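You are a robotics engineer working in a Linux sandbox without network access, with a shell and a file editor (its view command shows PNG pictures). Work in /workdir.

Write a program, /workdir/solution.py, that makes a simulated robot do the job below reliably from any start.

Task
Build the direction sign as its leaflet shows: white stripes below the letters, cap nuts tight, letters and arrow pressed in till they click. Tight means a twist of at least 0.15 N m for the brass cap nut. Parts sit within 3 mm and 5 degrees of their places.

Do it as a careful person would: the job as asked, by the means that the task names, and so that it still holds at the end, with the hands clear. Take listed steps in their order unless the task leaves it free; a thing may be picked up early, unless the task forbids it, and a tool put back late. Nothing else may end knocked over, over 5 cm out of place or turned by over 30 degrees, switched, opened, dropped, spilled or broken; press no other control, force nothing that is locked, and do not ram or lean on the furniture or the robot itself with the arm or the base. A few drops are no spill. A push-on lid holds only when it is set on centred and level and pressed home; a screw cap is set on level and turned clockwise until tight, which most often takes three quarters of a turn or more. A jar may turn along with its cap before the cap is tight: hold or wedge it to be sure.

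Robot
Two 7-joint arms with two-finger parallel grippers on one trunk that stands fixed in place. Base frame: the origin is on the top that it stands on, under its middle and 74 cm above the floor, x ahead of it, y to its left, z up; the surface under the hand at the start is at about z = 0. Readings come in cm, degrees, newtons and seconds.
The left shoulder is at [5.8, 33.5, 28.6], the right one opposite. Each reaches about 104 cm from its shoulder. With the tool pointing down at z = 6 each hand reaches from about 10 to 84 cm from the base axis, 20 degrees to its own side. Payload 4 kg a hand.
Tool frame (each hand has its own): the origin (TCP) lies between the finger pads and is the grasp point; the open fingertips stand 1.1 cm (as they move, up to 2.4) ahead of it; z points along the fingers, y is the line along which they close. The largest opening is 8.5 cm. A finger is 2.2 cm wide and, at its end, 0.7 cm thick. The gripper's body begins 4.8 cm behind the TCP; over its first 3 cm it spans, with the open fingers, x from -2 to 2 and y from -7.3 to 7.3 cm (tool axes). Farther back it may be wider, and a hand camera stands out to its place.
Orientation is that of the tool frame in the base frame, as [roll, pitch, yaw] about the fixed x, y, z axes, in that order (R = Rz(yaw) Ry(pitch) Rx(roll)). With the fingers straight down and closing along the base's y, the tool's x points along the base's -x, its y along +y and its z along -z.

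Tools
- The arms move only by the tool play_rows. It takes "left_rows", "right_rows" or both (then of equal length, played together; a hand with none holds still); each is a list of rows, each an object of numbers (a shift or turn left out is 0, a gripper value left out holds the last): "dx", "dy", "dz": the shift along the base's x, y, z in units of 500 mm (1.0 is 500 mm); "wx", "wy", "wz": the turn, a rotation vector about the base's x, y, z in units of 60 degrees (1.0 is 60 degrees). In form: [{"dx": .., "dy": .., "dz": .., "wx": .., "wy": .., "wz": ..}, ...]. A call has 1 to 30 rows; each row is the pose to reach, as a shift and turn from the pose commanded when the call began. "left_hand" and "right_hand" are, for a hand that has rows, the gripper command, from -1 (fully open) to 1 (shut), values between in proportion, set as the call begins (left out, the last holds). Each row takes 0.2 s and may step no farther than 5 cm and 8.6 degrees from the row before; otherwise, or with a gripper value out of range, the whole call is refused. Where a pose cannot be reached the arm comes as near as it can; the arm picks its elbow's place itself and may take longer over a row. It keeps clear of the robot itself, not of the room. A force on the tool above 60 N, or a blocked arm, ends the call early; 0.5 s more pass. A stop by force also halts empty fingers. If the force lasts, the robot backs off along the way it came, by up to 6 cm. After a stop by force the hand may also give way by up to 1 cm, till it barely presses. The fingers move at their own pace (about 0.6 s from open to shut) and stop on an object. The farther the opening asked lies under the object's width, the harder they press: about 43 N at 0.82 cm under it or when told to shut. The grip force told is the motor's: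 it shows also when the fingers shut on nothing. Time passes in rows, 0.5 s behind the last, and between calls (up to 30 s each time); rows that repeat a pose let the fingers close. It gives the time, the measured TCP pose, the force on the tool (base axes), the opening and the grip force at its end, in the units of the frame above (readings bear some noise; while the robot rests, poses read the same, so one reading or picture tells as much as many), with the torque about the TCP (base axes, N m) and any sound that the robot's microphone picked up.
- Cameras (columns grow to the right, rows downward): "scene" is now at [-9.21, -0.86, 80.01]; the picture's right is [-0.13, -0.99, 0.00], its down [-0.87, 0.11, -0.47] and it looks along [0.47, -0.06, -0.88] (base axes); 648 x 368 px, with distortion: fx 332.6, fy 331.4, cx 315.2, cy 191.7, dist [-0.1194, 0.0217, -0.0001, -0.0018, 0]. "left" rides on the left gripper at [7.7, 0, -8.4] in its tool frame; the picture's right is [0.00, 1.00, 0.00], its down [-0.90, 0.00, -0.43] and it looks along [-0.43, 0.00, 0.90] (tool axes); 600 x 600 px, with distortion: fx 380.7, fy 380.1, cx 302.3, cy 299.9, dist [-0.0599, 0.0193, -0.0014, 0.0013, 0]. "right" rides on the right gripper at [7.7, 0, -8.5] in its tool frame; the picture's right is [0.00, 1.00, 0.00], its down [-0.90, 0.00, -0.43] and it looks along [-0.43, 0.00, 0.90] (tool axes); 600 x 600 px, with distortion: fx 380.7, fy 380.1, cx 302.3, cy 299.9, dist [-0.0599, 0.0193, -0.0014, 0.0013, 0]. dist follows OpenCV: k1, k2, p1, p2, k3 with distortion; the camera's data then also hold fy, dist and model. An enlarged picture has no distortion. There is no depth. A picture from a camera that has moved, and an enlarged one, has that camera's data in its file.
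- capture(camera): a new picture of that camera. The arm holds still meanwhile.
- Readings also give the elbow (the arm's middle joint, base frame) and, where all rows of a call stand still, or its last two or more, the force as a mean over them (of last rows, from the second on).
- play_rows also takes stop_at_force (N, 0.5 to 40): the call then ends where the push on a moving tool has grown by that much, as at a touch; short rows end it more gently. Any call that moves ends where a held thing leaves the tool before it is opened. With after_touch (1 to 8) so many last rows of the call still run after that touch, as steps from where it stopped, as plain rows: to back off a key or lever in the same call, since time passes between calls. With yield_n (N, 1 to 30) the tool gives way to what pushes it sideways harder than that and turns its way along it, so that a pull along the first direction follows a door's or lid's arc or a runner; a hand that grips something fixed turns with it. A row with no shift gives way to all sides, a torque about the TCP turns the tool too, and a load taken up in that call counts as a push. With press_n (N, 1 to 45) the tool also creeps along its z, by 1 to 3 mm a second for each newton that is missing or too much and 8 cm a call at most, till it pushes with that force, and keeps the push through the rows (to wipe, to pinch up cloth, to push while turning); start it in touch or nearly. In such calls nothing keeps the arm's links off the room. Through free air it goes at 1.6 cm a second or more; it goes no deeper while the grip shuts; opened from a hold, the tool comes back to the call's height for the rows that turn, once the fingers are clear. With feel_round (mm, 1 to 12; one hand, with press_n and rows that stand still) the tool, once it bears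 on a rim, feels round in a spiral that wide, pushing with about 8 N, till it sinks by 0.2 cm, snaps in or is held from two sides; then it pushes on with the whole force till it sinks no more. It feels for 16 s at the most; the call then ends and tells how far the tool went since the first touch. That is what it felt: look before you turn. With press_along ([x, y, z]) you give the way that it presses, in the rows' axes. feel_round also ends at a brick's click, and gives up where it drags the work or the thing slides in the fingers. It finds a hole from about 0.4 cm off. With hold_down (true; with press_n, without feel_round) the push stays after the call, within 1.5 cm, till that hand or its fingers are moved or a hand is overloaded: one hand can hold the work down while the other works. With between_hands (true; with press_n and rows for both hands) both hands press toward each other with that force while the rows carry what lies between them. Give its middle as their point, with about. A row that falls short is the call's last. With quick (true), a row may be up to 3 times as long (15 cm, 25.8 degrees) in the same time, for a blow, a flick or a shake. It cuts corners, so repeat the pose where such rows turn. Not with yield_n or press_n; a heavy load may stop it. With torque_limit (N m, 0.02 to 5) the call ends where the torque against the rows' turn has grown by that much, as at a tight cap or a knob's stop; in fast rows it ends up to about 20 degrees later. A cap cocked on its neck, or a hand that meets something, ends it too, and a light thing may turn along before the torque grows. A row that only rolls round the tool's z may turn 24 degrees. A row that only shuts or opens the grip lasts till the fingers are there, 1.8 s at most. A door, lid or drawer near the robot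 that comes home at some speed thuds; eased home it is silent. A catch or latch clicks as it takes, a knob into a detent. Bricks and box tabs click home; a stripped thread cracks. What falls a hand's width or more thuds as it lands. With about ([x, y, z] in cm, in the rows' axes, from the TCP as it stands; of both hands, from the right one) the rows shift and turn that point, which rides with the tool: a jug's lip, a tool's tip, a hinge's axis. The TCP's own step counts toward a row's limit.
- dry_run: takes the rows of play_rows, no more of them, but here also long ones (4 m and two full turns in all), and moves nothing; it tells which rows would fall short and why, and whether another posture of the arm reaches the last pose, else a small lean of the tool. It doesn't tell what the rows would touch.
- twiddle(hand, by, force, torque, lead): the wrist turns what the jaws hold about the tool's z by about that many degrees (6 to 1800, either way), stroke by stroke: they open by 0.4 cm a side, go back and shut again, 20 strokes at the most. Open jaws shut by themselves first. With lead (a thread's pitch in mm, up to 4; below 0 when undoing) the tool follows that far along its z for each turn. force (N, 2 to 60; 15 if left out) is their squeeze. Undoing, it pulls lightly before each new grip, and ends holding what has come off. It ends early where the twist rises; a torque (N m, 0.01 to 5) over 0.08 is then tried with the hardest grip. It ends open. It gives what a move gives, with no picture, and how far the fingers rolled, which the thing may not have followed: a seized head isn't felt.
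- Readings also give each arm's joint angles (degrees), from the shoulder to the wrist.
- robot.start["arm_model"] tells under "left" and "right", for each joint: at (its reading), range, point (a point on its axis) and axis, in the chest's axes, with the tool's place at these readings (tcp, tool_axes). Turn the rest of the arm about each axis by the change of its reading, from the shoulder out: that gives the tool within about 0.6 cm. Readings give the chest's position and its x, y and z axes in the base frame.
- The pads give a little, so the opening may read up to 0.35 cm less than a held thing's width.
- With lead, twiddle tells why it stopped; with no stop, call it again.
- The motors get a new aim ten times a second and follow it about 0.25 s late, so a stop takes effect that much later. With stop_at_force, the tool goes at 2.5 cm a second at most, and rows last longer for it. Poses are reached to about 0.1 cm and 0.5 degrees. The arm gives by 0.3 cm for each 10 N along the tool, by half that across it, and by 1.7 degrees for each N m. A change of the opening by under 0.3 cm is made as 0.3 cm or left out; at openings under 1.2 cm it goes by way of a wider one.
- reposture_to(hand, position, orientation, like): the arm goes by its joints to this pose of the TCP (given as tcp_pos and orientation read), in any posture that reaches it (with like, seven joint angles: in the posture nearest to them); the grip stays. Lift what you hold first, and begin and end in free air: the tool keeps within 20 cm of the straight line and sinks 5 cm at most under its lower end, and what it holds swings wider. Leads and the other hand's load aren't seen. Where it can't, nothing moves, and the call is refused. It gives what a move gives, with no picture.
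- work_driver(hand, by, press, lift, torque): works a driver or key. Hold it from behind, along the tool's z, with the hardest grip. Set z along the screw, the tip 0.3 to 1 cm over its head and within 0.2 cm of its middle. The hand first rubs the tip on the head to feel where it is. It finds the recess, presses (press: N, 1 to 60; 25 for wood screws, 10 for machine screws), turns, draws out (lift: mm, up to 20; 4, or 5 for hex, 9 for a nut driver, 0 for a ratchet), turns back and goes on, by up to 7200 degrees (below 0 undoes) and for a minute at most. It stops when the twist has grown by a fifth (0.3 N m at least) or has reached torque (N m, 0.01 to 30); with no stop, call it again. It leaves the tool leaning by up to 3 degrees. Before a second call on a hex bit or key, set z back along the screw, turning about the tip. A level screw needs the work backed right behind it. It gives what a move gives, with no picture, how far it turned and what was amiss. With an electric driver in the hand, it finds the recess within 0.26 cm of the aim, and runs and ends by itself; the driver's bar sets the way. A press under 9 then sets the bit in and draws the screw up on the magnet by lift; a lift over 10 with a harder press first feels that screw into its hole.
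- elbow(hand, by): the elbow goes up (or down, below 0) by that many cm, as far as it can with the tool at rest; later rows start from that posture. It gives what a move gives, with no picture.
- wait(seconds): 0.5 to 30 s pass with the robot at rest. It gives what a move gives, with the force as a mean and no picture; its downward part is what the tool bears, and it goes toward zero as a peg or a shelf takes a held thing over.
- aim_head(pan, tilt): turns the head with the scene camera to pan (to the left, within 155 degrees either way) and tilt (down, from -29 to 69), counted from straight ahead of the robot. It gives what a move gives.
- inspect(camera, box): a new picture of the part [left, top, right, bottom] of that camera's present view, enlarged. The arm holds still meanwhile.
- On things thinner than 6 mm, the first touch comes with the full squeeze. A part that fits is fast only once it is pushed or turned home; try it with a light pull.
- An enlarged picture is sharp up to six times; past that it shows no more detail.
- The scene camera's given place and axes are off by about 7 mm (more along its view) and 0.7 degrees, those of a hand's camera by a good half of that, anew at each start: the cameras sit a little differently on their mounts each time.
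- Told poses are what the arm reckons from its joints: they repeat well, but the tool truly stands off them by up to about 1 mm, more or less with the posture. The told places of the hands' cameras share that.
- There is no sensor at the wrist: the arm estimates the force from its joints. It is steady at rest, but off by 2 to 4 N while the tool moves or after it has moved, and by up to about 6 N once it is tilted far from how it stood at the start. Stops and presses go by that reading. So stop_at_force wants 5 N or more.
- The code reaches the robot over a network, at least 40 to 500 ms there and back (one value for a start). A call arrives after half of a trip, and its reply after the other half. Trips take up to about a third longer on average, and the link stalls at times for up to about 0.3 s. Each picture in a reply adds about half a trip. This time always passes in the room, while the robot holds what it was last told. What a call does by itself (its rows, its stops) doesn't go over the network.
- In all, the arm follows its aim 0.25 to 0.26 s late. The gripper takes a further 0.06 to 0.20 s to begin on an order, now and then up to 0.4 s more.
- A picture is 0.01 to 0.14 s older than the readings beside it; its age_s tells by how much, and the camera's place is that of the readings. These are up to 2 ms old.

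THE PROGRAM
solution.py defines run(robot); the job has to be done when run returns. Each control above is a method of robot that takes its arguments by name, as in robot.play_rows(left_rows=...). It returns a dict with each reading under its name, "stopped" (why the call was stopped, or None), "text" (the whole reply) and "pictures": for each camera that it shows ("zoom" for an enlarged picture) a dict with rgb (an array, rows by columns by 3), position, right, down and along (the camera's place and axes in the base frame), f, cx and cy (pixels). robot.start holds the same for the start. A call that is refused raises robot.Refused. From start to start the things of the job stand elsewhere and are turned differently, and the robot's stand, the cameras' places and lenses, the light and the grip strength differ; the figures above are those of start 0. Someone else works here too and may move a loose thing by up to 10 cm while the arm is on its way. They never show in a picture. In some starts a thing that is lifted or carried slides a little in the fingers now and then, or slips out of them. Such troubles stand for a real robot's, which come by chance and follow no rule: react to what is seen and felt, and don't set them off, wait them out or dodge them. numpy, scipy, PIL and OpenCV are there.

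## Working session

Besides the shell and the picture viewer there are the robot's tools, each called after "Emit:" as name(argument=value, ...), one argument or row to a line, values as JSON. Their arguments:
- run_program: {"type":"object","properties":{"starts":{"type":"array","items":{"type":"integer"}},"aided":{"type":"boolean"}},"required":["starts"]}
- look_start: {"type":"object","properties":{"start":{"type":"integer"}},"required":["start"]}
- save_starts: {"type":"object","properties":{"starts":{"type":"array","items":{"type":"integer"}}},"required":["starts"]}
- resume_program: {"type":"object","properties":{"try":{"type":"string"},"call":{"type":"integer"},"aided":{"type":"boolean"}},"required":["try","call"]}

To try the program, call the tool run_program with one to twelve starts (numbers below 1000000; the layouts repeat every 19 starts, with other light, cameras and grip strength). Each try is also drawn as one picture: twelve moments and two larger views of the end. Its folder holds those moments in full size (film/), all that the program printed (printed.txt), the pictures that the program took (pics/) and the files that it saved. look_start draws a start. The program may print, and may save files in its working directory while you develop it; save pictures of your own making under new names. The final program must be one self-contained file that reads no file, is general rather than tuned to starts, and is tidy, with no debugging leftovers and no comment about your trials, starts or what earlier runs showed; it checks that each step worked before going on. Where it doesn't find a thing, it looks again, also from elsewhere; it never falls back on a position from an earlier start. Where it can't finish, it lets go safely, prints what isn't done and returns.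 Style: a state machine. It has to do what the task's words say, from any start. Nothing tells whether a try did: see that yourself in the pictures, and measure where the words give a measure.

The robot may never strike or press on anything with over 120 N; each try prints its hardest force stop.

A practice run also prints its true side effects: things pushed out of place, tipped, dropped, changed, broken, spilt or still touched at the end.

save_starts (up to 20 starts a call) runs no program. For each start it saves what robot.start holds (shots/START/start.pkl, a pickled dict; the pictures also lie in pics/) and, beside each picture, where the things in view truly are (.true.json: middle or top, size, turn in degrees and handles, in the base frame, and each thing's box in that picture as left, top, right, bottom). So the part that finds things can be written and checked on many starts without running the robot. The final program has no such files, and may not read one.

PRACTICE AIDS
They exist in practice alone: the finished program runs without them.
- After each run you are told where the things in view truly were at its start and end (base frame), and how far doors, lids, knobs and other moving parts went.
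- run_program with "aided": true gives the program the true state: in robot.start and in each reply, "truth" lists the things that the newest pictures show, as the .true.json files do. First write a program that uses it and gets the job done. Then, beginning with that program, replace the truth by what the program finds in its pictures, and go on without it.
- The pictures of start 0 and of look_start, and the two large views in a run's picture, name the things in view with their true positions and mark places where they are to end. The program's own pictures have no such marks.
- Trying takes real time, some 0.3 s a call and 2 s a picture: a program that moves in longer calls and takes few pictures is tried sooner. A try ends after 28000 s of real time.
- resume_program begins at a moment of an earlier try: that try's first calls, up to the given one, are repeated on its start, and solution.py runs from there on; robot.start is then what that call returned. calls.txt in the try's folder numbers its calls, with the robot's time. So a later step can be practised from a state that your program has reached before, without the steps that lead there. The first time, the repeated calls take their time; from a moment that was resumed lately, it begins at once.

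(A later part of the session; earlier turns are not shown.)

```bash
cd /workdir && cat src/80_job.py
```

```text
# ---------------------------------------------------------------- the job

ROLL_STEP, PRESS_FORCE = 22.5, 45
MOST_TROUBLES, SPARE_TRIES = 30, 8


def load_spheres(shape, held):
    """Spheres round a held part, in the tool frame."""
    if shape.radius < 4:
        return np.array([(*apply(held, shape.middle), shape.radius)])
    return np.array([(*apply(held, (x, y, 0.3)), 2.0) for x in np.linspace(-12.6, 12.6, 10) for y in (-1.5, 1.5)])


class Job:
    """A state machine: each state is a method that returns the next one, or raises Trouble."""

    def __init__(self, robot):
        self.body, self.bench = Body(robot), Bench()
        self.eyes = Eyes(self.body, self.bench)
        self.watcher = Watcher(self.eyes)
        self.hand = HANDS[0]
        self.ready = False
        self.troubles, self.last_trouble, self.surveyed_at = 0, None, 0
        self.tries = dict.fromkeys(ORDER, 0)
        self.faults, self.reviewed = [], set()
        self.begin(None)

    def begin(self, part):
        """Forgets all about the last part."""
        self.part = part
        self.transfer = self.first_view = self.axis = None
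        self.seat = None            # where the part is going, relative to the plate
        self.held = None            # its pose in the tool frame while the fingers have it
        self.placed = False         # it has been let go at its seat
        self.fast = False           # it has been turned tight or pressed home
        self.misses = self.efforts = self.to_turn = self.body.clicks = 0

    def run(self, state):
        while state:
            DEBUG_STEP(self, state)
            try:
                state = state()
            except Exception as trouble:
                DEBUG; isinstance(trouble, Trouble) or DEBUG("CRASH", __import__("traceback").format_exc())
                DEBUG("TROUBLE", trouble, self.body.tool(self.hand)[:3, 3].round(1), self.body.opening(self.hand))
                self.last_trouble = str(trouble)
                self.troubles += 1
                if self.troubles > MOST_TROUBLES + 4:
                    break
                state = self.recover
        self.report()

    def report(self):
        faults = self.faults + [f"{len(self.bench.free_seats(kind))} {kind} not built in" for kind in self.bench.to_do()]
        print(f"Not done: {'; '.join(faults)}. The last trouble: {self.last_trouble}." if faults else "The sign is built.")
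        DEBUG; print("troubles", self.troubles)

    def tool_for(self, height):
        """The tool pose at which the held part is so far above its goal."""
        return shift(z=height) @ self.transfer.goal @ inverse(self.held)

    def height(self):
        return (self.body.tool(self.hand) - self.tool_for(0))[2, 3]

    def plan(self):
        kind, plate = self.part.kind, self.bench.plate.frame
        planner = Planner(self.body, self.bench, self.part, self.eyes.grid[self.eyes.unseen])
        self.transfer, final = planner.plan([plate @ seat for seat in self.bench.free_seats(kind)], kind == "nut", 0.57 * (kind == "I"))
        self.hand = self.transfer.hand
        self.seat = min(self.bench.free_seats(kind), key=lambda seat: distance(plate @ seat, self.transfer.goal)) if final else None
        DEBUG("plan", kind, self.part.middle.round(1), self.hand, "final" if final else "by way of", self.transfer.goal[:3, 3].round(1), "cost", round(self.transfer.cost, 1), "grasp", self.transfer.grasp.width, self.transfer.grasp.angle, self.transfer.grasp.offset, self.transfer.grasp.depth, round(self.transfer.grasp.quality, 2))

    # ---- finding and taking a part

    def set_up(self):
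        self.eyes.set_up()
        self.ready = True
        return self.choose

    def choose(self):
        """Picks the next part in the leaflet's order. A letter that cannot be done is left out."""
        self.begin(None)
        if self.troubles > MOST_TROUBLES:
            return self.finish
        tired = [kind for kind in self.bench.to_do() if self.tries[kind] > SPARE_TRIES + 2 * KIT.get(kind, 1)]
        kind = next((kind for kind in self.bench.to_do() if not (kind in LETTERS and kind in tired)), None)
        if kind is None or kind in tired:
            return self.review
        self.tries[kind] += 1
        if self.troubles >= self.surveyed_at + 3:
            self.surveyed_at = self.troubles
            self.eyes.survey()
        parts = self.eyes.hunt(kind)
        if not parts:
            self.tries[kind] += SPARE_TRIES
            raise Trouble(f"no {kind} was found")
        here = self.body.tool(self.hand)[:3, 3]
        self.begin(min(parts, key=lambda part: (part.failures, part.worth < 0.4, np.linalg.norm(part.middle - here))))
        with contextlib.suppress(Trouble):
            self.plan()
        return self.look

    def look(self):
        """Finds the part anew from above and plans its way from where it really lies."""
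        yaw = yaw_of(self.transfer.start @ self.transfer.grasp.tool if self.transfer else self.body.tool(self.hand))
        self.part, self.first_view = self.watcher.find_again(self.part, self.hand, yaw)
        if self.part is None:
            return self.choose
        self.seat = self.bench.seat_of(self.part)
        if self.seat is not None:
            self.bench.loose.remove(self.part)
            self.placed = True
            return self.check
        self.plan()
        return self.take

    def take(self):
        body, hand, part, grasp = self.body, self.hand, self.part, self.transfer.grasp
        tool = self.transfer.start @ grasp.tool
        body.travel(hand, tool @ shift(z=-HOVER), [tool], grasp.width + FINGER_PLAY)
        frame = self.watcher.refine(hand, part, self.transfer.start, self.first_view)
        if frame is None:
            raise Trouble(f"the {part.kind} is not where it was")
        change = twist_between(self.transfer.start, frame)
        part.frame = self.transfer.start = frame
        depth = grasp.pinch.depths(frame, grasp.angle, lambda points: self.bench.gap(points, part))[grasp.offset]
        if np.linalg.norm(change[:3]) > 0.6 or np.linalg.norm(change[3:]) > 5 or depth < grasp.depth - 0.16:
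            self.misses += 1
            if self.misses > 3:
                raise Trouble(f"the pictures do not agree on how the {part.kind} lies")
            self.plan()
            return self.take
        self.misses = 0
        grasp = self.transfer.grasp = Grasp(grasp.pinch, grasp.angle, grasp.offset, min(depth, grasp.depth), grasp.flipped)
        tool = frame @ grasp.tool
        body.move(hand, tool @ shift(z=-HOVER), tool @ shift(z=-2.2), step=2)
        if body.line(hand, tool, step=0.5, stop_at_force=10):
            raise Trouble("the fingers touched something")
        body.grip(hand, 0, 1)
        DEBUG("gripped", body.opening(hand), body.reading[hand + "_finger_force"], body.force(hand), twist_between(tool, body.tool(hand)).round(3))
        if not self.holding():
            raise Trouble(f"the fingers missed the {part.kind}")
        self.bench.loose.remove(part)
        self.hold(inverse(grasp.tool))
        body.rise(hand)
        return self.put_down if self.seat is None else self.aim

    def hold(self, held):
        self.held = held
        self.body.arms[self.hand].load = np.zeros((0, 4)) if held is None else load_spheres(self.part.shape, held)

    def holding(self):
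        return abs(self.body.opening(self.hand) - self.transfer.grasp.width + 0.1) < 0.4

    def check_held(self):
        """Finds how the part lies in the fingers; returns the picture."""
        body, hand, part = self.body, self.hand, self.part
        picture = body.view_of(hand, apply(body.tool(hand) @ self.held, part.shape.middle), part.shape.radius + 1.5)
        held = self.watcher.in_hand(hand, part, self.held, picture) if self.holding() else None
        if held is None:
            raise Trouble(f"the {part.kind} is not in the fingers as it should be")
        self.hold(held)
        return self.with_load(picture)

    def with_load(self, picture):
        picture.cover.append((self.part.shape, self.body.tool(self.hand) @ self.held))
        return picture

    def let_go(self):
        """Opens the fingers if they grip something, and backs off along them."""
        body, hand = self.body, self.hand
        if body.reading[hand + "_finger_force"] > 8 and body.opening(hand) > 0.1:
            body.grip(hand, body.opening(hand) + FINGER_PLAY, 2)
        self.hold(None)
        body.line(hand, body.tool(hand) @ shift(z=-HOVER), step=1.5)

    def set_down(self, tool):
        """Lowers the part to a tool pose, or till it touches, and leaves it there."""
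        self.body.line(self.hand, tool, step=0.3, stop_at_force=8)
        self.part.frame = self.body.tool(self.hand) @ self.held
        self.bench.loose.append(self.part)
        self.let_go()
        return self.choose

    def put_down(self):
        """Puts the part on the table, from where it can be taken in a better way."""
        self.body.travel(self.hand, self.tool_for(3), [self.tool_for(0)])
        self.check_held()
        self.body.move(self.hand, self.tool_for(2))
        return self.set_down(self.tool_for(0))

    # ---- building it in

    def stations(self):
        """Poses near the goal from which the camera sees the sign past the held part: for a slat, one for each end."""
        body, hand, plate = self.body, self.hand, self.bench.plate.frame
        over = self.tool_for(entry_depth(self.part.kind))
        if self.part.kind not in ROW_ACROSS:
            return [shift(z=8 if body.reach(hand, [shift(z=8) @ over, over])[0] is not None else 3) @ over]
        sign, options = self.bench.whole_sign(), []
        for x, y in itertools.product((-14, -8, 0, 8, 14), (-10, 10)):
            tool = shift(z=10) @ over @ shift(x, y)
            posture, _ = body.reach(hand, [tool, over], TRAVEL_FLOOR)
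            if posture is not None:
                view = body.foreseen(hand, tool, posture)
                points = sign.edges_seen_from(apply(inverse(plate), view.eye))[0]
                points = points[view.shows(apply(plate, points), [(self.part.shape, tool @ self.held)], 0.3)]
                options.append(([np.sum(np.linalg.norm(points - apply(self.seat, (along, 0, 0)), axis=1) < 4) * view.scale(
                    apply(plate @ self.seat, (along, 0, 0))) for along in (-STUD_ALONG, STUD_ALONG)], tool))
        return [max(options, key=lambda option: option[0][end], default=(0, shift(z=3) @ over))[1] for end in (0, 1)]

    def aim(self):
        """Finds the held part and its seat in the same pictures."""
        body, hand, kind = self.body, self.hand, self.part.kind
        pictures = []
        for station in self.stations():
            body.travel(hand, station, [self.tool_for(entry_depth(kind) + 2), self.tool_for(0)])
            self.check_held()
            pictures.append(self.with_load(body.picture(hand)))
        if not self.watcher.locate_sign(pictures, (0.6, 0.4) + COARSE_TO_FINE):
            return self.follow_sign
        self.set_goal(self.bench.plate.frame @ self.seat)
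        body.move(hand, self.tool_for(entry_depth(kind) + 2))
        body.rest(hand)
        close = self.check_held()
        pictures.append(self.with_load(body.picture(hand)))
        if not self.watcher.locate_sign(pictures, COARSE_TO_FINE[2:]):
            return self.follow_sign
        self.set_goal(self.watcher.locate_seat(kind, self.seat, [pictures[-1], close]))
        return self.insert

    def set_goal(self, seat):
        """Of the ways in which the part fits its seat, it keeps the one that was planned."""
        self.transfer.goal = min(equivalents(self.part.kind, seat), key=lambda frame: np.linalg.norm(twist_between(frame, self.transfer.goal)[3:]))

    def follow_sign(self):
        """The sign is not where it was: finds it again from the head."""
        self.misses += 1
        self.eyes.find_plate()
        if self.misses > 2:
            raise Trouble("the sign does not look as it should")
        self.set_goal(self.bench.plate.frame @ self.seat)
        return self.aim

    def insert(self):
        body, hand, kind = self.body, self.hand, self.part.kind
        above = self.tool_for(entry_depth(kind) + 0.4)
        body.move(hand, above, step=1)
        body.trim(hand, above)
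        DEBUG("over the seat", twist_between(above, body.tool(hand)).round(3), body.force(hand))
        stopped = body.line(hand, self.tool_for(release_height(kind)), step=0.2, stop_at_force=10)
        DEBUG("inserted", kind, "height", round(self.height(), 3), bool(stopped), body.force(hand), twist_between(self.tool_for(self.height()), body.tool(hand)).round(3))
        if stopped and not self.gone_in() and kind != "nut":
            self.feel()
        if self.gone_in():
            return self.start_thread if kind == "nut" else self.release
        self.misses += 1
        if self.misses > 3:
            raise Trouble(f"the {kind} does not go in")
        return self.aim

    def gone_in(self):
        kind = self.part.kind
        if not self.holding():
            raise Trouble(f"the {kind} has left the fingers")
        return self.height() < (entry_depth(kind) + 0.15 if kind == "nut" else 1.5 if kind == "barrel" else release_height(kind) + 0.25)

    def feel(self):
        """Feels round for the holes with a light push, and goes on into them."""
        body, hand, kind = self.body, self.hand, self.part.kind
        body.play(hand, [body.aims[hand]] * 2, press_n=9, feel_round=3, press_along=[0, 0, -1])
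        DEBUG("felt", round(self.height(), 3), body.force(hand), twist_between(self.tool_for(self.height()), body.tool(hand)).round(3))
        if release_height(kind) + 0.1 < self.height() < entry_depth(kind) - 0.2:
            body.line(hand, shift(z=release_height(kind) - self.height()) @ body.tool(hand), step=0.2, stop_at_force=10)

    def release(self):
        self.placed = True
        self.let_go()
        return self.check

    def check(self):
        """Looks whether the part is in its seat, and has it made fast if it still has to be."""
        kind, seat = self.part.kind, self.bench.plate.frame @ self.seat
        near = distance(self.body.tool(self.hand), seat) < 12
        height = self.watcher.seated(self.hand, kind, self.seat) if near else None
        if height is None:
            self.hand, _ = self.watcher.find_sign(self.hand)
            seat = self.bench.plate.frame @ self.seat
            self.hand = self.watcher.view_from_above(seat[:3, 3], 20, self.hand, yaw_of(self.body.tool(self.hand)))
            height = self.watcher.seated(self.hand, kind, self.seat)
        if height is None:
            self.part.frame, self.placed = seat, False
            self.watcher.find_again(self.part, self.hand, yaw_of(self.body.tool(self.hand)))
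            raise Trouble(f"the {kind} is not in its seat")
        if kind in LETTERS:
            self.fast = self.efforts > 0 and height < 0.1 and (self.body.clicks > 0 or self.efforts > 2)
        if (kind in LETTERS or kind == "nut") and not self.fast:
            self.efforts += 1
            if self.efforts <= 3:
                return self.press if kind in LETTERS else self.return_to_nut
            if not (kind in LETTERS and self.body.clicks):
                self.faults.append(f"the {kind} is in place but not fast")
        self.bench.built.append(Part(kind, self.seat))
        return self.choose

    # ---- nuts

    def start_thread(self):
        """Turns the nut on its stud with a light push, until it can be let go."""
        body, hand = self.body, self.hand
        tool = body.tool(hand)
        about = pose(apply(tool, self.held[:3, 3]))
        self.placed = True
        self.hold(None)
        if body.line(hand, *(shift(z=-0.15) @ about @ spin(z=-angle) @ inverse(about) @ tool for angle in np.linspace(0, FIRST_STROKE, 18))):
            raise Trouble("the hand was stopped at the nut")
        self.axis, self.to_turn = about[:3, 3], 360 * NUT_TURNS - FIRST_STROKE
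        return self.tighten

    def return_to_nut(self):
        """Brings a hand back round a nut that is on its stud."""
        body, options = self.body, []
        self.axis = apply(self.bench.plate.frame, self.seat[:3, 3])
        for hand, yaw in itertools.product(HANDS, range(0, 360, 30)):
            tool = self.at_nut(yaw)
            _, cost = body.reach(hand, [shift(z=HOVER) @ tool] + [tool @ spin(z=angle) for angle in (0, 45, 90, 135)])
            options.append((cost + (hand != self.hand), hand, tool))
        _, self.hand, tool = min(options, key=lambda option: option[0])
        body.travel(self.hand, shift(z=HOVER) @ tool, [tool], NUT_WIDTH + FINGER_PLAY)
        height = self.watcher.seated(self.hand, "nut", self.seat)
        self.axis = apply(self.bench.plate.frame, self.seat[:3, 3])
        if height is None or body.line(self.hand, self.at_nut(yaw_of(tool)), step=0.5, stop_at_force=10):
            raise Trouble("the fingers do not get round the nut")
        self.to_turn = 360 * max(height / NUT_PITCH, 1)
        return self.tighten

    def at_nut(self, yaw):
        """The tool pose for turning the nut."""
        level = (self.bench.plate.frame @ self.seat)[2, 3] + 0.3 + finger_reach(NUT_WIDTH)
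        return pointing_down((*self.axis[:2], level), yaw)

    def roll_room(self, tool, way):
        """The angles through which the hand can roll from a pose where it stands, one for each row."""
        arm = self.body.arms[self.hand]
        posture, angles = self.body.posture(self.hand), []
        for angle in way * ROLL_STEP * np.arange(1, 12):
            wrist = max(abs(posture[6]), 130)
            (posture,), (reached,) = arm.settle(posture, tool @ spin(z=angle))
            if (not reached or arm.limit_room(posture) < 4 or abs(posture[6]) > wrist
                    or self.body.clearance(self.hand, posture, None, False)[0] < 0.3):
                break
            angles.append(angle)
        return angles

    def roll(self, way, most=360):
        """Rolls the hand about the nut's axis, clockwise with the thread's lead or back; returns by how much."""
        body, hand = self.body, self.hand
        tool = self.at_nut(yaw_of(body.aims[hand]))
        angles = self.roll_room(tool, way)[:math.ceil(most / ROLL_STEP)]
        rolled = [tool @ spin(z=angle) @ shift(z=max(angle, 0) / 360 * NUT_PITCH) for angle in angles]
        if body.play(hand, subdivide(body.aims[hand], [tool]) + rolled):
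            raise Trouble("the hand was stopped at the nut")
        DEBUG("roll", way * len(angles) * ROLL_STEP, body.posture(hand).round(), (body.tool(hand) - tool)[:3, 3].round(2), body.force(hand), body.reading[hand + "_ft_torque"][2], level=2)
        return len(angles) * ROLL_STEP

    def tighten(self):
        """Turns the nut with the hardest grip until a further full turn no longer lowers it."""
        body, hand = self.body, self.hand
        wanted, before = self.to_turn, math.inf
        body.grip(hand, NUT_WIDTH + FINGER_PLAY, 1)
        self.roll(-1)
        for _ in range(6):
            while wanted > 0:
                if abs(body.grip(hand, 0, 1) - NUT_WIDTH) > 0.4:
                    raise Trouble("the nut is not between the fingers")
                turned = self.roll(1, max(wanted, 2 * ROLL_STEP))
                if turned < 2 * ROLL_STEP:
                    raise Trouble("there is no room to turn the nut")
                wanted -= turned
                body.grip(hand, NUT_WIDTH + FINGER_PLAY, 1)
                self.roll(-1)
            height = self.watcher.seated(hand, "nut", self.seat)
            if height is None:
                raise Trouble("the nut is not on its stud")
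            if before - height < NUT_PITCH / 2 and height < 0.25:
                self.fast = True
                return self.release
            wanted, before = 360, height
        raise Trouble("the nut does not come tight")

    # ---- letters

    def press(self):
        """Presses a letter home with the shut fingertips, between its pins."""
        body, pins = self.body, np.array(LETTERS[self.part.kind][2])
        frame = self.bench.plate.frame @ self.seat
        top = apply(frame, (*pins.mean(axis=0), LETTER_THICKNESS)) + finger_reach(0) * UP
        line = heading(frame) + math.degrees(math.atan2(*(pins[1] - pins[0])[::-1]))
        solid = self.part.shape.prisms[0].across(pins.mean(axis=0)) < 0.1       # else the fingertips have to span the hollow
        yaws = [yaw_of(body.tool(self.hand))] * bool(solid) + [line, line + 180]
        options = []
        for hand, yaw in itertools.product(HANDS, yaws):
            tool = pointing_down(top, yaw)
            _, cost = body.reach(hand, [shift(z=2) @ tool, shift(z=-2) @ tool])
            away = np.linalg.norm(twist_between(body.tool(hand), tool)[3:]) / 60 + 3 * (hand != self.hand)
            options.append((cost + away, hand, tool))
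        _, hand, tool = min(options, key=lambda option: option[0])
        self.hand = hand
        body.travel(hand, shift(z=2) @ tool, [tool], 0)
        body.trim(hand, shift(z=2) @ tool, 0.1)
        body.line(hand, tool, step=0.3, stop_at_force=8)
        DEBUG("touch", (body.tool(hand) - tool)[:3, 3].round(3), body.force(hand))
        if (body.tool(hand) - tool)[2, 3] > 0.6:
            raise Trouble("something lies over the letter")
        body.play(hand, [body.aims[hand]] * 12, press_n=PRESS_FORCE)
        if not body.clicks and self.efforts > 1:
            body.line(hand, shift(z=-0.3) @ body.aims[hand], step=0.05)
        DEBUG("pressed", (body.tool(hand) - tool)[:3, 3].round(3), body.force(hand), body.clicks)
        body.move(hand, shift(z=1) @ tool, step=1)
        body.move(hand, shift(z=HOVER - 1) @ tool, opening=5)
        return self.check

    # ---- when a step has not worked, and the end

    def recover(self):
        """Gets the hand clear, and goes on from what is known."""
        body, hand, part = self.body, self.hand, self.part
        if self.held is not None:
            body.grip(hand, 0, 2)
            if self.holding():
                return self.put_back
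            self.hold(None)
            part.frame = shift(*body.tool(hand)[:2, 3])
            self.placed = self.seat is not None and distance(part.frame, self.bench.plate.frame @ self.seat) < 6
            body.rise(hand)
            if not self.placed:
                self.watcher.find_again(part, hand, yaw_of(body.tool(hand)))
        elif body.raised(hand, body.tool(hand))[2, 3] > body.tool(hand)[2, 3] + 0.1:
            self.let_go()
        if self.troubles > MOST_TROUBLES:
            return self.finish
        if part is not None:
            part.failures += 1
        return self.check if self.placed else self.choose if self.ready else self.set_up

    def put_back(self):
        """Returns the part to where it was taken from; if that has failed, sets it down on the spot."""
        self.efforts += 1
        self.part.failures += 1
        if self.efforts > 2:
            return self.set_down(shift(z=-apply(self.body.tool(self.hand) @ self.held, self.part.shape.corners)[:, 2].min()) @ self.body.tool(self.hand))
        tool = self.transfer.start @ self.transfer.grasp.tool
        self.body.travel(self.hand, self.body.raised(self.hand, tool), [tool])
        return self.set_down(tool)

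    def review(self):
        """Looks over the whole sign; a nut or letter that does not show in its place is checked from close by."""
        if self.bench.built:
            self.hand, picture = self.watcher.find_sign(self.hand)
            for part in self.bench.built:
                key = part.frame.tobytes()
                if part.kind in (*LETTERS, "nut") and key not in self.reviewed and not self.watcher.shows_built(picture, part):
                    self.reviewed.add(key)
                    self.bench.built.remove(part)
                    self.begin(part)
                    self.seat, self.placed, self.fast, self.efforts, self.body.clicks = part.frame, True, True, 1, 1
                    return self.check
        return self.finish

    def finish(self):
        for hand in HANDS:
            self.body.park(hand)
        return None


def run(robot):
    DEBUG; robot = DebugRobot(robot)
    DEBUG; return DEBUG_RUN(robot, None if DEBUG_RESUME else Job(robot))
    job = Job(robot)
    job.run(job.set_up)
```

```bash
cd /workdir && cat src/00_debug.py src/10_geometry.py src/20_arm.py src/25_pictures.py
```

```text
import pickle, time, os
np.set_printoptions(precision=3, suppress=True, linewidth=200, legacy="1.25")
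DEBUG_LEVEL = 1
DEBUG_STATE = {"calls": 0, "clock": 0.0, "file": None, "t0": time.time(), "truth": None}
def DEBUG(*a, level=1):
    f = DEBUG_STATE["file"]
    if f is None:
        if level <= DEBUG_LEVEL: print(*a)
    else:
        print(f"{'  ' * (level - 1)}[{DEBUG_STATE['calls']} {DEBUG_STATE['clock']:.0f}s]", *a, file=f, flush=True)
def DEBUG_PIC(name, picture, items=(), cover=()):
    if DEBUG_STATE["file"] is None: return
    im = picture.rgb.copy()
    for sh, T in items:
        e = Edges(picture, sh, T, 0.03, cover); s = e.match(T)[2]
        for (u, v), w in zip(e.pixels, s): cv2.circle(im, (int(u * 16), int(v * 16)), 20, (0, 200, 0) if w > .5 else (255, 0, 0), -1, cv2.LINE_AA, 4)
    cv2.imwrite(f"d{DEBUG_STATE['calls']:04d}_{name}.jpg", im[:, :, ::-1])
class DebugRobot:
    def __init__(self, robot):
        self.real, self.start, self.Refused = robot, robot.start, robot.Refused
        DEBUG_STATE["file"] = open("log.txt", "w"); DEBUG_STATE["truth"] = robot.start.get("truth")
    def __getattr__(self, name):
        f = getattr(self.real, name)
        def g(**k):
            DEBUG_STATE["calls"] += 1
            r = f(**k)
            with open("replies.pkl", "ab") as out:
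                pickle.dump((DEBUG_STATE["calls"], name, k, {a: ({n: {x: y for x, y in p.items() if x != "rgb"} for n, p in b.items()} if a == "pictures" else b) for a, b in r.items()}), out)
            DEBUG_STATE["clock"] = r.get("clock", DEBUG_STATE["clock"]); DEBUG_STATE["truth"] = r.get("truth", DEBUG_STATE["truth"])
            if name not in ("capture", "inspect") and any(not l.startswith(("left_", "right_", "chest", "head", "clock", "truth", "left joints", "right joints", "stops so far")) for l in r["text"].split("\n") if l): DEBUG("   >", name, [l.replace("the force on the tool changed by as much as was asked; the commanded pose now lies on the row's line, as far along as the tool got", "touch") for l in r["text"].split("\n") if not l.startswith(("left_", "right_", "chest", "head", "clock", "truth", "left joints", "right joints"))])
            return r
        return g
DEBUG_RESUME = None      # (run folder, call)
DEBUG_STOP = None        # function(job, state) -> True to end the run
class DebugEnd(BaseException): pass
def debug_ids():
    ids = {("shape", k): v for k, v in SHAPES.items()}
    ids.update({("pinch", k, i): p for k, ps in PINCHES.items() for i, p in enumerate(ps)})
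    return ids
def debug_dump(obj, path):
    back = {id(v): k for k, v in debug_ids().items()}
    class P(pickle.Pickler):
        def persistent_id(self, o): return ("robot",) if isinstance(o, DebugRobot) else back.get(id(o))
        def reducer_override(self, o):
            if isinstance(o, Picture): o.smoothed = {}
            return NotImplemented
    import gzip
    with gzip.open(path, "wb", 1) as f: P(f).dump(obj)
def debug_load(path, robot=None):
    ids = debug_ids(); ids[("robot",)] = robot
    class U(pickle.Unpickler):
        def persistent_load(self, k): return ids[tuple(k)]
        def find_class(self, m, n): return globals()[n] if n in globals() and not m.startswith(("numpy", "builtins", "copy", "scipy")) else super().find_class(m, n)
    import gzip
    with gzip.open(path, "rb") as f: return U(f).load()
def DEBUG_STEP(job, state):
    DEBUG("==", state.__name__, job.part.kind if job.part else "", job.hand, f"cpu {time.process_time():.0f}")
    if DEBUG_STATE["file"] is not None:
        import sys
        sys.modules.setdefault(Job.__module__, type(sys)(Job.__module__)).__dict__.update({k: v for k, v in globals().items() if isinstance(v, type)})
        debug_dump((job, state.__name__, DEBUG_STATE["calls"]), f"s{DEBUG_STATE['calls']:04d}.pkz")
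    if DEBUG_STOP and DEBUG_STOP(job, state): raise DebugEnd()
def DEBUG_RUN(robot, job):
    import traceback
    try:
        if DEBUG_RESUME:
            job, name, DEBUG_STATE["calls"] = debug_load(f"/workdir/runs/{DEBUG_RESUME[0]}/s{DEBUG_RESUME[1]:04d}.pkz", robot)
            job.body.tools = {h: tool_pose(job.body.reading, h) for h in HANDS}
            if not hasattr(job.body, "aims"): job.body.aims = dict(job.body.tools)
            job.run(getattr(job, DEBUG_RESUME[2] if len(DEBUG_RESUME) > 2 else name))
        else:
            job.run(job.set_up)
    except DebugEnd: pass
    except Exception:
        DEBUG(traceback.format_exc()); print("CRASH", traceback.format_exc()[-300:])
    print("end at call", DEBUG_STATE["calls"], "clock", DEBUG_STATE["clock"], "cpu", round(time.process_time()))
import contextlib
import copy
import functools
import itertools
import math

import cv2
import numpy as np
from scipy.optimize import least_squares
from scipy.spatial import ConvexHull
from scipy.spatial.transform import Rotation

# Lengths are in cm, angles in degrees, poses are 4 x 4 matrices in the robot's base frame.

HANDS = ("left", "right")
UP = np.array([0, 0, 1.0])


# ---------------------------------------------------------------- geometry

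def turn(vector):
    """Rotation matrix of a rotation vector."""
    return cv2.Rodrigues(np.radians(np.asarray(vector, float)))[0]


def turn_vector(matrix):
    return Rotation.from_matrix(matrix[..., :3, :3]).as_rotvec(degrees=True)


def pose(position=(0, 0, 0), rotation=None):
    result = np.eye(4)
    result[:3, 3] = position
    if rotation is not None:
        result[:3, :3] = rotation
    return result


def spin(x=0.0, y=0.0, z=0.0):
    return pose(rotation=turn((x, y, z)))


def shift(x=0.0, y=0.0, z=0.0):
    return pose((x, y, z))


def inverse(frame):
    return pose(-frame[:3, :3].T @ frame[:3, 3], frame[:3, :3].T)


def apply(frame, points):
    return np.asarray(points, float) @ frame[:3, :3].T + frame[:3, 3]


def unit(vectors):
    vectors = np.asarray(vectors, float)
    return vectors / np.maximum(np.linalg.norm(vectors, axis=-1, keepdims=True), 1e-9)


def heading(frame):
    return math.degrees(math.atan2(frame[1, 0], frame[0, 0]))


def angle_between(a, b):
    return math.degrees(math.acos(np.clip(unit(a) @ unit(b), -1, 1)))


def distance(a, b):
    return float(np.linalg.norm(a[:3, 3] - b[:3, 3]))


def ramp(values, zero, one):
    return np.clip((values - zero) / (one - zero), 0, 1)


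def box_gap(points, low, high):
    """Signed distance of points from an axis-parallel box."""
    outside = np.maximum(np.asarray(low) - points, points - np.asarray(high))
    return np.linalg.norm(np.maximum(outside, 0), axis=-1) + np.minimum(outside.max(axis=-1), 0)


def pointing_down(position, yaw=0.0, tilt=0.0):
    """Tool pose with the fingers down. At yaw 0 the hand camera is on the robot's side and
    looks ahead; a positive tilt raises the camera's side of the hand."""
    return pose(position) @ spin(z=yaw) @ spin(y=180) @ spin(y=tilt)


def yaw_of(tool):
    return math.degrees(math.atan2(-tool[0, 1], tool[1, 1]))


def apply_each(frames, point):
    return frames[:, :3, :3] @ np.asarray(point, float) + frames[:, :3, 3]


def tool_pose(reading, hand):
    rotation = Rotation.from_euler("xyz", reading[hand + "_orientation"], degrees=True).as_matrix()
    return pose(reading[hand + "_tcp_pos"], rotation)

# ---------------------------------------------------------------- the arms

# Spheres (x, y, z, radius) round the wrist, the gripper's body and the camera, in the tool frame.
WRIST_SPHERES = [(0, 0, -24, 4.5), (0, 0, -19, 4.5), (0, 0, -15, 4.3), (0, 0, -11, 4.0), (0, 0, -7, 2.8), (5.6, 2.5, -15, 2.3),
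                 (5.6, -2.5, -15, 2.3), (8.2, 0, -10.5, 2.2), (-4.4, 0, -9.6, 1.7), (-4.4, 0, -11.5, 1.7)]
# Spheres along the links: (joint from, joint to, fraction, radius).
LINK_SPHERES = np.array([
    (1, 3, 0.0, 6.5), (1, 3, 0.2, 5.0), (1, 3, 0.4, 4.8), (1, 3, 0.6, 4.8), (1, 3, 0.8, 5.0),
    (3, 5, 0.0, 6.5), (3, 5, 0.25, 4.8), (3, 5, 0.5, 4.2), (3, 5, 0.75, 4.2), (3, 5, 1.0, 5.2)])
MAST_SPHERES = np.array(
    [(0, 0, 0, 5.2), (0, 0, 2.5, 5.0), (0, 0, 6, 3.6), (-5, 0, 9, 4.0), (-10, 0, 82, 8.0)]
    + [(x, y, 9.5, 1.5) for x in (6.1, 4.4, 2.7) for y in (-1.4, 0, 1.4)]
    + [(2.3 - 0.265 * z, 0, z, 2.5) for z in range(9, 76, 3)], float)
FINGER_WIDTH, FINGER_THICKNESS, FULL_OPENING = 2.2, 0.7, 8.52


def finger_reach(opening):
    """How far the fingertips stand ahead of the TCP."""
    return math.sqrt(5.715 ** 2 - (opening / 2 - 0.55) ** 2) - 3.28


def hand_spheres(opening):
    """Spheres round the hand at an opening; the finger pads are treated apart."""
    knuckle, joint = np.array([0, 5.3 + 0.08 * opening, -7.2 - 0.25 * opening, 1.6]), np.array([0, 2.2 + 0.43 * opening, -3.4 - 0.15 * opening, 1.6])
    finger = np.array([knuckle, joint, (knuckle + joint) / 2, (0, 1.2 + opening / 4, -5.8, 2.1)])
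    return np.concatenate([WRIST_SPHERES, finger, finger * (1, -1, 1, 1)])


class Arm:
    """Kinematics of one arm; the methods take many postures at once."""

    def __init__(self, name, start):
        model = start["arm_model"][name]
        chest = pose(start["chest position"], np.array(start["chest axes"]).T)
        self.name = name
        self.at = np.array(model["at"])
        self.limits = np.array(model["range"])
        self.points = apply(chest, model["point"])
        self.axes = unit(np.array(model["axis"]) @ chest[:3, :3].T)
        self.tool = chest @ pose(model["tcp"], Rotation.from_matrix(np.array(model["tool_axes"]).T).as_matrix())
        points, axes, tool = (value[0] for value in self.chain(np.zeros(7)))
        self.signs = np.sign(axes[:, 1] + axes[:, 2])
        self.shoulder = np.array([points[0, 0], points[0, 1], points[1, 2]])
        self.upper, self.fore = points[3, 2] - points[1, 2], points[5, 2] - points[3, 2]
        self.hand_length = tool[2, 3] - points[5, 2]
        self.foot_spheres = np.array([(*self.shoulder[:2], z, 4.8) for z in range(0, 25, 4)])
        self.load = np.zeros((0, 4))

    def chain(self, postures):
        """Joint points, joint axes and tool poses."""
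        postures = np.atleast_2d(postures)
        count = len(postures)
        turns = Rotation.from_rotvec(((postures - self.at)[..., None] * self.axes).reshape(-1, 3), degrees=True)
        turns = turns.as_matrix().reshape(count, 7, 3, 3)
        frame = np.tile(np.eye(4), (count, 1, 1))
        step = frame.copy()
        points, axes = np.empty((count, 7, 3)), np.empty((count, 7, 3))
        for j in range(7):
            points[:, j] = frame[:, :3, :3] @ self.points[j] + frame[:, :3, 3]
            axes[:, j] = frame[:, :3, :3] @ self.axes[j]
            step[:, :3, :3] = turns[:, j]
            step[:, :3, 3] = self.points[j] - turns[:, j] @ self.points[j]
            frame = frame @ step
        return points, axes, frame @ self.tool

    def spheres(self, postures, opening=FULL_OPENING):
        """Centres (postures x spheres x 3) and radii of the spheres round the links, hand and load."""
        points, _, tools = self.chain(postures)
        first, second = points[:, LINK_SPHERES[:, 0].astype(int)], points[:, LINK_SPHERES[:, 1].astype(int)]
        links = first + (second - first) * LINK_SPHERES[:, 2, None]
        carried = np.concatenate([hand_spheres(opening), self.load])
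        hand = carried[:, :3] @ tools[:, :3, :3].transpose(0, 2, 1) + tools[:, None, :3, 3]
        return np.concatenate([links, hand], axis=1), np.r_[LINK_SPHERES[:, 3], carried[:, 3]]

    def outline_spheres(self, posture, with_hand):
        """Spheres close enough together to tell what the arm hides."""
        centres, radii = self.spheres(posture)
        spheres, links = np.c_[centres[0], radii], len(LINK_SPHERES)
        halfway = (spheres[:links - 1] + spheres[1:links]) / 2
        return np.concatenate([spheres[:None if with_hand else links], halfway])

    def settle(self, postures, target):
        """Newton steps from the postures to the tool pose; also tells which of them got there."""
        postures = np.array(np.atleast_2d(postures), float)
        for step in range(7):
            points, axes, tools = self.chain(postures)
            twist = np.radians(turn_vector(target[:3, :3] @ tools[:, :3, :3].transpose(0, 2, 1)))
            error = np.c_[target[:3, 3] - tools[:, :3, 3], 30 * twist]
            reached = np.abs(error).max(axis=1) < 0.03
            if reached.all() or step == 6:
                break
            jacobian = np.concatenate([np.cross(axes, tools[:, None, :3, 3] - points), 30 * axes], axis=2)
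            normal = jacobian.transpose(0, 2, 1) @ jacobian + 0.05 * np.eye(6)
            postures += np.clip(np.degrees((jacobian @ np.linalg.solve(normal, error[..., None]))[..., 0]), -20, 20)
        return postures, reached

    def follow(self, posture, poses):
        """The postures that the arm will take along a row of tool poses, or None where it cannot."""
        postures = []
        for target in poses:
            (posture,), (reached,) = self.settle(posture, target)
            if not reached or self.limit_room(posture) < 1.5:
                return None
            postures.append(posture)
        return np.array(postures)

    def limit_room(self, postures):
        return np.minimum(postures - self.limits[:, 0], self.limits[:, 1] - postures).min(axis=-1)

    def span(self, target):
        """The line from the shoulder to the wrist at a tool pose, if the arm can span it."""
        line = target[:3, 3] - self.hand_length * target[:3, 2] - self.shoulder
        return line if 23.5 < np.linalg.norm(line) < self.upper + self.fore - 0.25 else None

    def postures_for(self, target):
        """Postures that reach a tool pose, with the elbow's swivel from its highest place."""
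        line = self.span(target)
        if line is None:
            return np.zeros((0, 7)), np.zeros(0)
        line, span = unit(line), np.linalg.norm(line)
        swivels = np.array([0, 12, -12, 25, -25, 40, -40, 55, -55, 70, -70], float)
        up = unit(np.array([0, 0, 1.0]) - line[2] * line)
        out = np.cos(np.radians(swivels))[:, None] * up + np.sin(np.radians(swivels))[:, None] * np.cross(line, up)
        rise = math.acos((self.upper ** 2 + span ** 2 - self.fore ** 2) / (2 * self.upper * span))
        bend = 180 - math.degrees(math.acos((self.upper ** 2 + self.fore ** 2 - span ** 2) / (2 * self.upper * self.fore)))
        upper, hinge = math.cos(rise) * line + math.sin(rise) * out, np.cross(out, line)
        elbow = np.stack([np.cross(hinge, upper), hinge, upper], axis=2)
        wrist = (elbow @ turn((0, bend, 0))).transpose(0, 2, 1) @ target[:3, :3] @ turn((0, 0, 180))
        guesses = np.c_[self.euler(elbow), np.full(len(swivels), bend), self.euler(wrist)]
        behind = np.abs(guesses[:, 2]) > 95
        guesses[behind, :3] = guesses[behind, :3] * (1, -1, 1) + (180, 0, 180)
        postures, reached = self.settle((guesses * self.signs + 180) % 360 - 180, target)
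        keep = reached & (self.limit_room(postures) > 2)
        return postures[keep], swivels[keep]

    @staticmethod
    def euler(matrices):
        """Angles about z, y, z."""
        return np.degrees(np.c_[np.arctan2(matrices[:, 1, 2], matrices[:, 0, 2]),
                                np.arccos(np.clip(matrices[:, 2, 2], -1, 1)),
                                np.arctan2(matrices[:, 2, 1], -matrices[:, 2, 0])])


# ---------------------------------------------------------------- pictures

class Camera:
    """A camera, with the correction of its told place that the program finds."""

    def __init__(self, name, start):
        self.name = name
        self.correction = np.eye(4)
        self.first = Picture(self, start["pictures"][name])
        self.mount = inverse(tool_pose(start, name)) @ self.first.told if name in HANDS else None

    def on(self, tool):
        """The frame of a hand camera at a tool pose."""
        return tool @ self.mount @ self.correction

    def box_round(self, tool, point, radius):
        local = apply(inverse(self.on(tool)), point)
        centre = self.first.pixels(local[None])[0]
        size = np.array(self.first.rgb.shape[1::-1])
        half = np.clip(radius * self.first.focal[0] / max(local[2], 1) * np.linalg.norm(local) / max(local[2], 1), 50, size.min() / 2)
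        centre = np.clip(centre, half, size - half)
        return (*(centre - half), *(centre + half))


class Picture:
    def __init__(self, camera, data):
        self.camera = camera
        self.rgb = np.ascontiguousarray(data["rgb"])
        axes = np.array([data["right"], data["down"], data["along"]], float).T
        self.told = pose(data["position"], Rotation.from_matrix(axes).as_matrix())
        self.focal = np.array([data["f"], data.get("fy", data["f"])])
        self.centre = np.array([data["cx"], data["cy"]]) - 0.5       # counted from the first pixel's middle
        self.distortion = np.array(data.get("dist", np.zeros(5)), float)
        self.smoothed = {}
        self.cover = []                     # shapes and poses of what stands in the view
        self.spheres = np.zeros((0, 4))     # and the robot's arms and mast

    @property
    def frame(self):
        return self.told @ self.camera.correction

    @property
    def eye(self):
        return self.frame[:3, 3]

    def pixels(self, local):
        """Pixels of points in the camera's frame; those behind it or far aside land off the picture."""
        depth = np.maximum(local[..., 2], 1e-3)
        x, y = np.clip(local[..., 0] / depth, -1.5, 1.5), np.clip(local[..., 1] / depth, -1.5, 1.5)
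        if self.distortion.any():
            k1, k2, p1, p2, k3 = self.distortion
            r2 = x * x + y * y
            gain = 1 + r2 * (k1 + r2 * (k2 + r2 * k3))
            x, y = x * gain + 2 * p1 * x * y + p2 * (r2 + 2 * x * x), y * gain + p1 * (r2 + 2 * y * y) + 2 * p2 * x * y
        return np.stack([x, y], axis=-1) * self.focal + self.centre

    def project(self, points):
        return self.pixels(apply(inverse(self.frame), points))

    def inside(self, pixels, margin=2):
        return ((pixels > margin) & (pixels < np.array(self.rgb.shape[1::-1]) - 1 - margin)).all(axis=-1)

    def shows(self, points, cover=(), grow=0.08):
        """Which of the points lie in the picture with nothing in front of them."""
        eye = self.eye
        shown = self.inside(self.project(points), 4)
        centres = self.spheres[:, :3] - eye
        rays = points[shown] - eye
        along = np.clip(unit(rays) @ centres.T, 0, np.linalg.norm(rays, axis=1)[:, None])
        aside = np.sum(centres ** 2, axis=1) - 2 * along * (unit(rays) @ centres.T) + along ** 2
        shown[shown] = (aside > (self.spheres[:, 3] + grow) ** 2).all(axis=1)
        for shape, frame in (*cover, *self.cover):
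            back = inverse(frame)
            shown[shown] = ~shape.hides(apply(back, points[shown]), apply(back, eye), grow)
        return shown

    def scale(self, point):
        """Pixels to the centimetre at a point."""
        return self.focal[0] / max(apply(inverse(self.frame), point)[2], 1.0)

    def sample(self, pixels, blur=0.0):
        """Colours at a two-dimensional array of pixels."""
        blur = round(blur * 2) / 2
        if blur not in self.smoothed:
            image = self.rgb.astype(np.float32)
            self.smoothed[blur] = cv2.GaussianBlur(image, (0, 0), blur) if blur else image
        pixels = pixels.astype(np.float32)
        return cv2.remap(self.smoothed[blur], pixels[..., 0], pixels[..., 1], cv2.INTER_LINEAR,
                         borderMode=cv2.BORDER_REPLICATE)


class Plan:
    """A part of a picture redrawn as seen from straight above, on a level plane."""

    def __init__(self, picture, low, high, height, scale):
        self.picture, self.low, self.scale, self.height = picture, np.array(low, float), scale, height
        self.columns, self.rows = np.ceil((np.array(high) - self.low) * scale).astype(int)
        self.coarse = self.places(np.stack(np.meshgrid(np.arange(-3, self.columns + 6, 3), np.arange(-3, self.rows + 6, 3)), axis=-1))
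        self.cells = self.places(np.moveaxis(np.indices((self.rows, self.columns))[::-1], 0, -1))
        self.visible = self.clear_of((), 0.4)
        blur = 0.4 * picture.scale(self.coarse.mean(axis=(0, 1))) / scale
        logs = np.log(picture.sample(self.refined(picture.project(self.coarse)), np.clip(blur, 1, 4)) + 8)
        self.colours = np.stack([logs[..., 2] - logs[..., 0], logs[..., 1] - logs[..., 0], logs.mean(axis=-1)])

    def refined(self, coarse):
        rows, columns = (np.indices((self.rows, self.columns), np.float32) + 3) / 3
        return cv2.remap(coarse.astype(np.float32), columns, rows, cv2.INTER_LINEAR)

    def clear_of(self, cover, grow):
        return self.refined(self.picture.shows(self.coarse.reshape(-1, 3), cover, grow).reshape(self.coarse.shape[:2])) > 0.6

    def places(self, pixels):
        xy = np.asarray(pixels) / self.scale + self.low
        return np.concatenate([xy, np.full((*xy.shape[:-1], 1), self.height)], axis=-1)

    def pixels(self, points):
        """Where points of any height show on the plan."""
        eye = self.picture.eye
        rays = points - eye
        return (eye[:2] + rays[..., :2] * ((self.height - eye[2]) / rays[..., 2:]) - self.low) * self.scale

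    def unlike(self, table):
        """How much bluer, greener and brighter than the cells that show the table each cell is."""
        return self.colours - np.median(self.colours[:, table], axis=1)[:, None, None]
```

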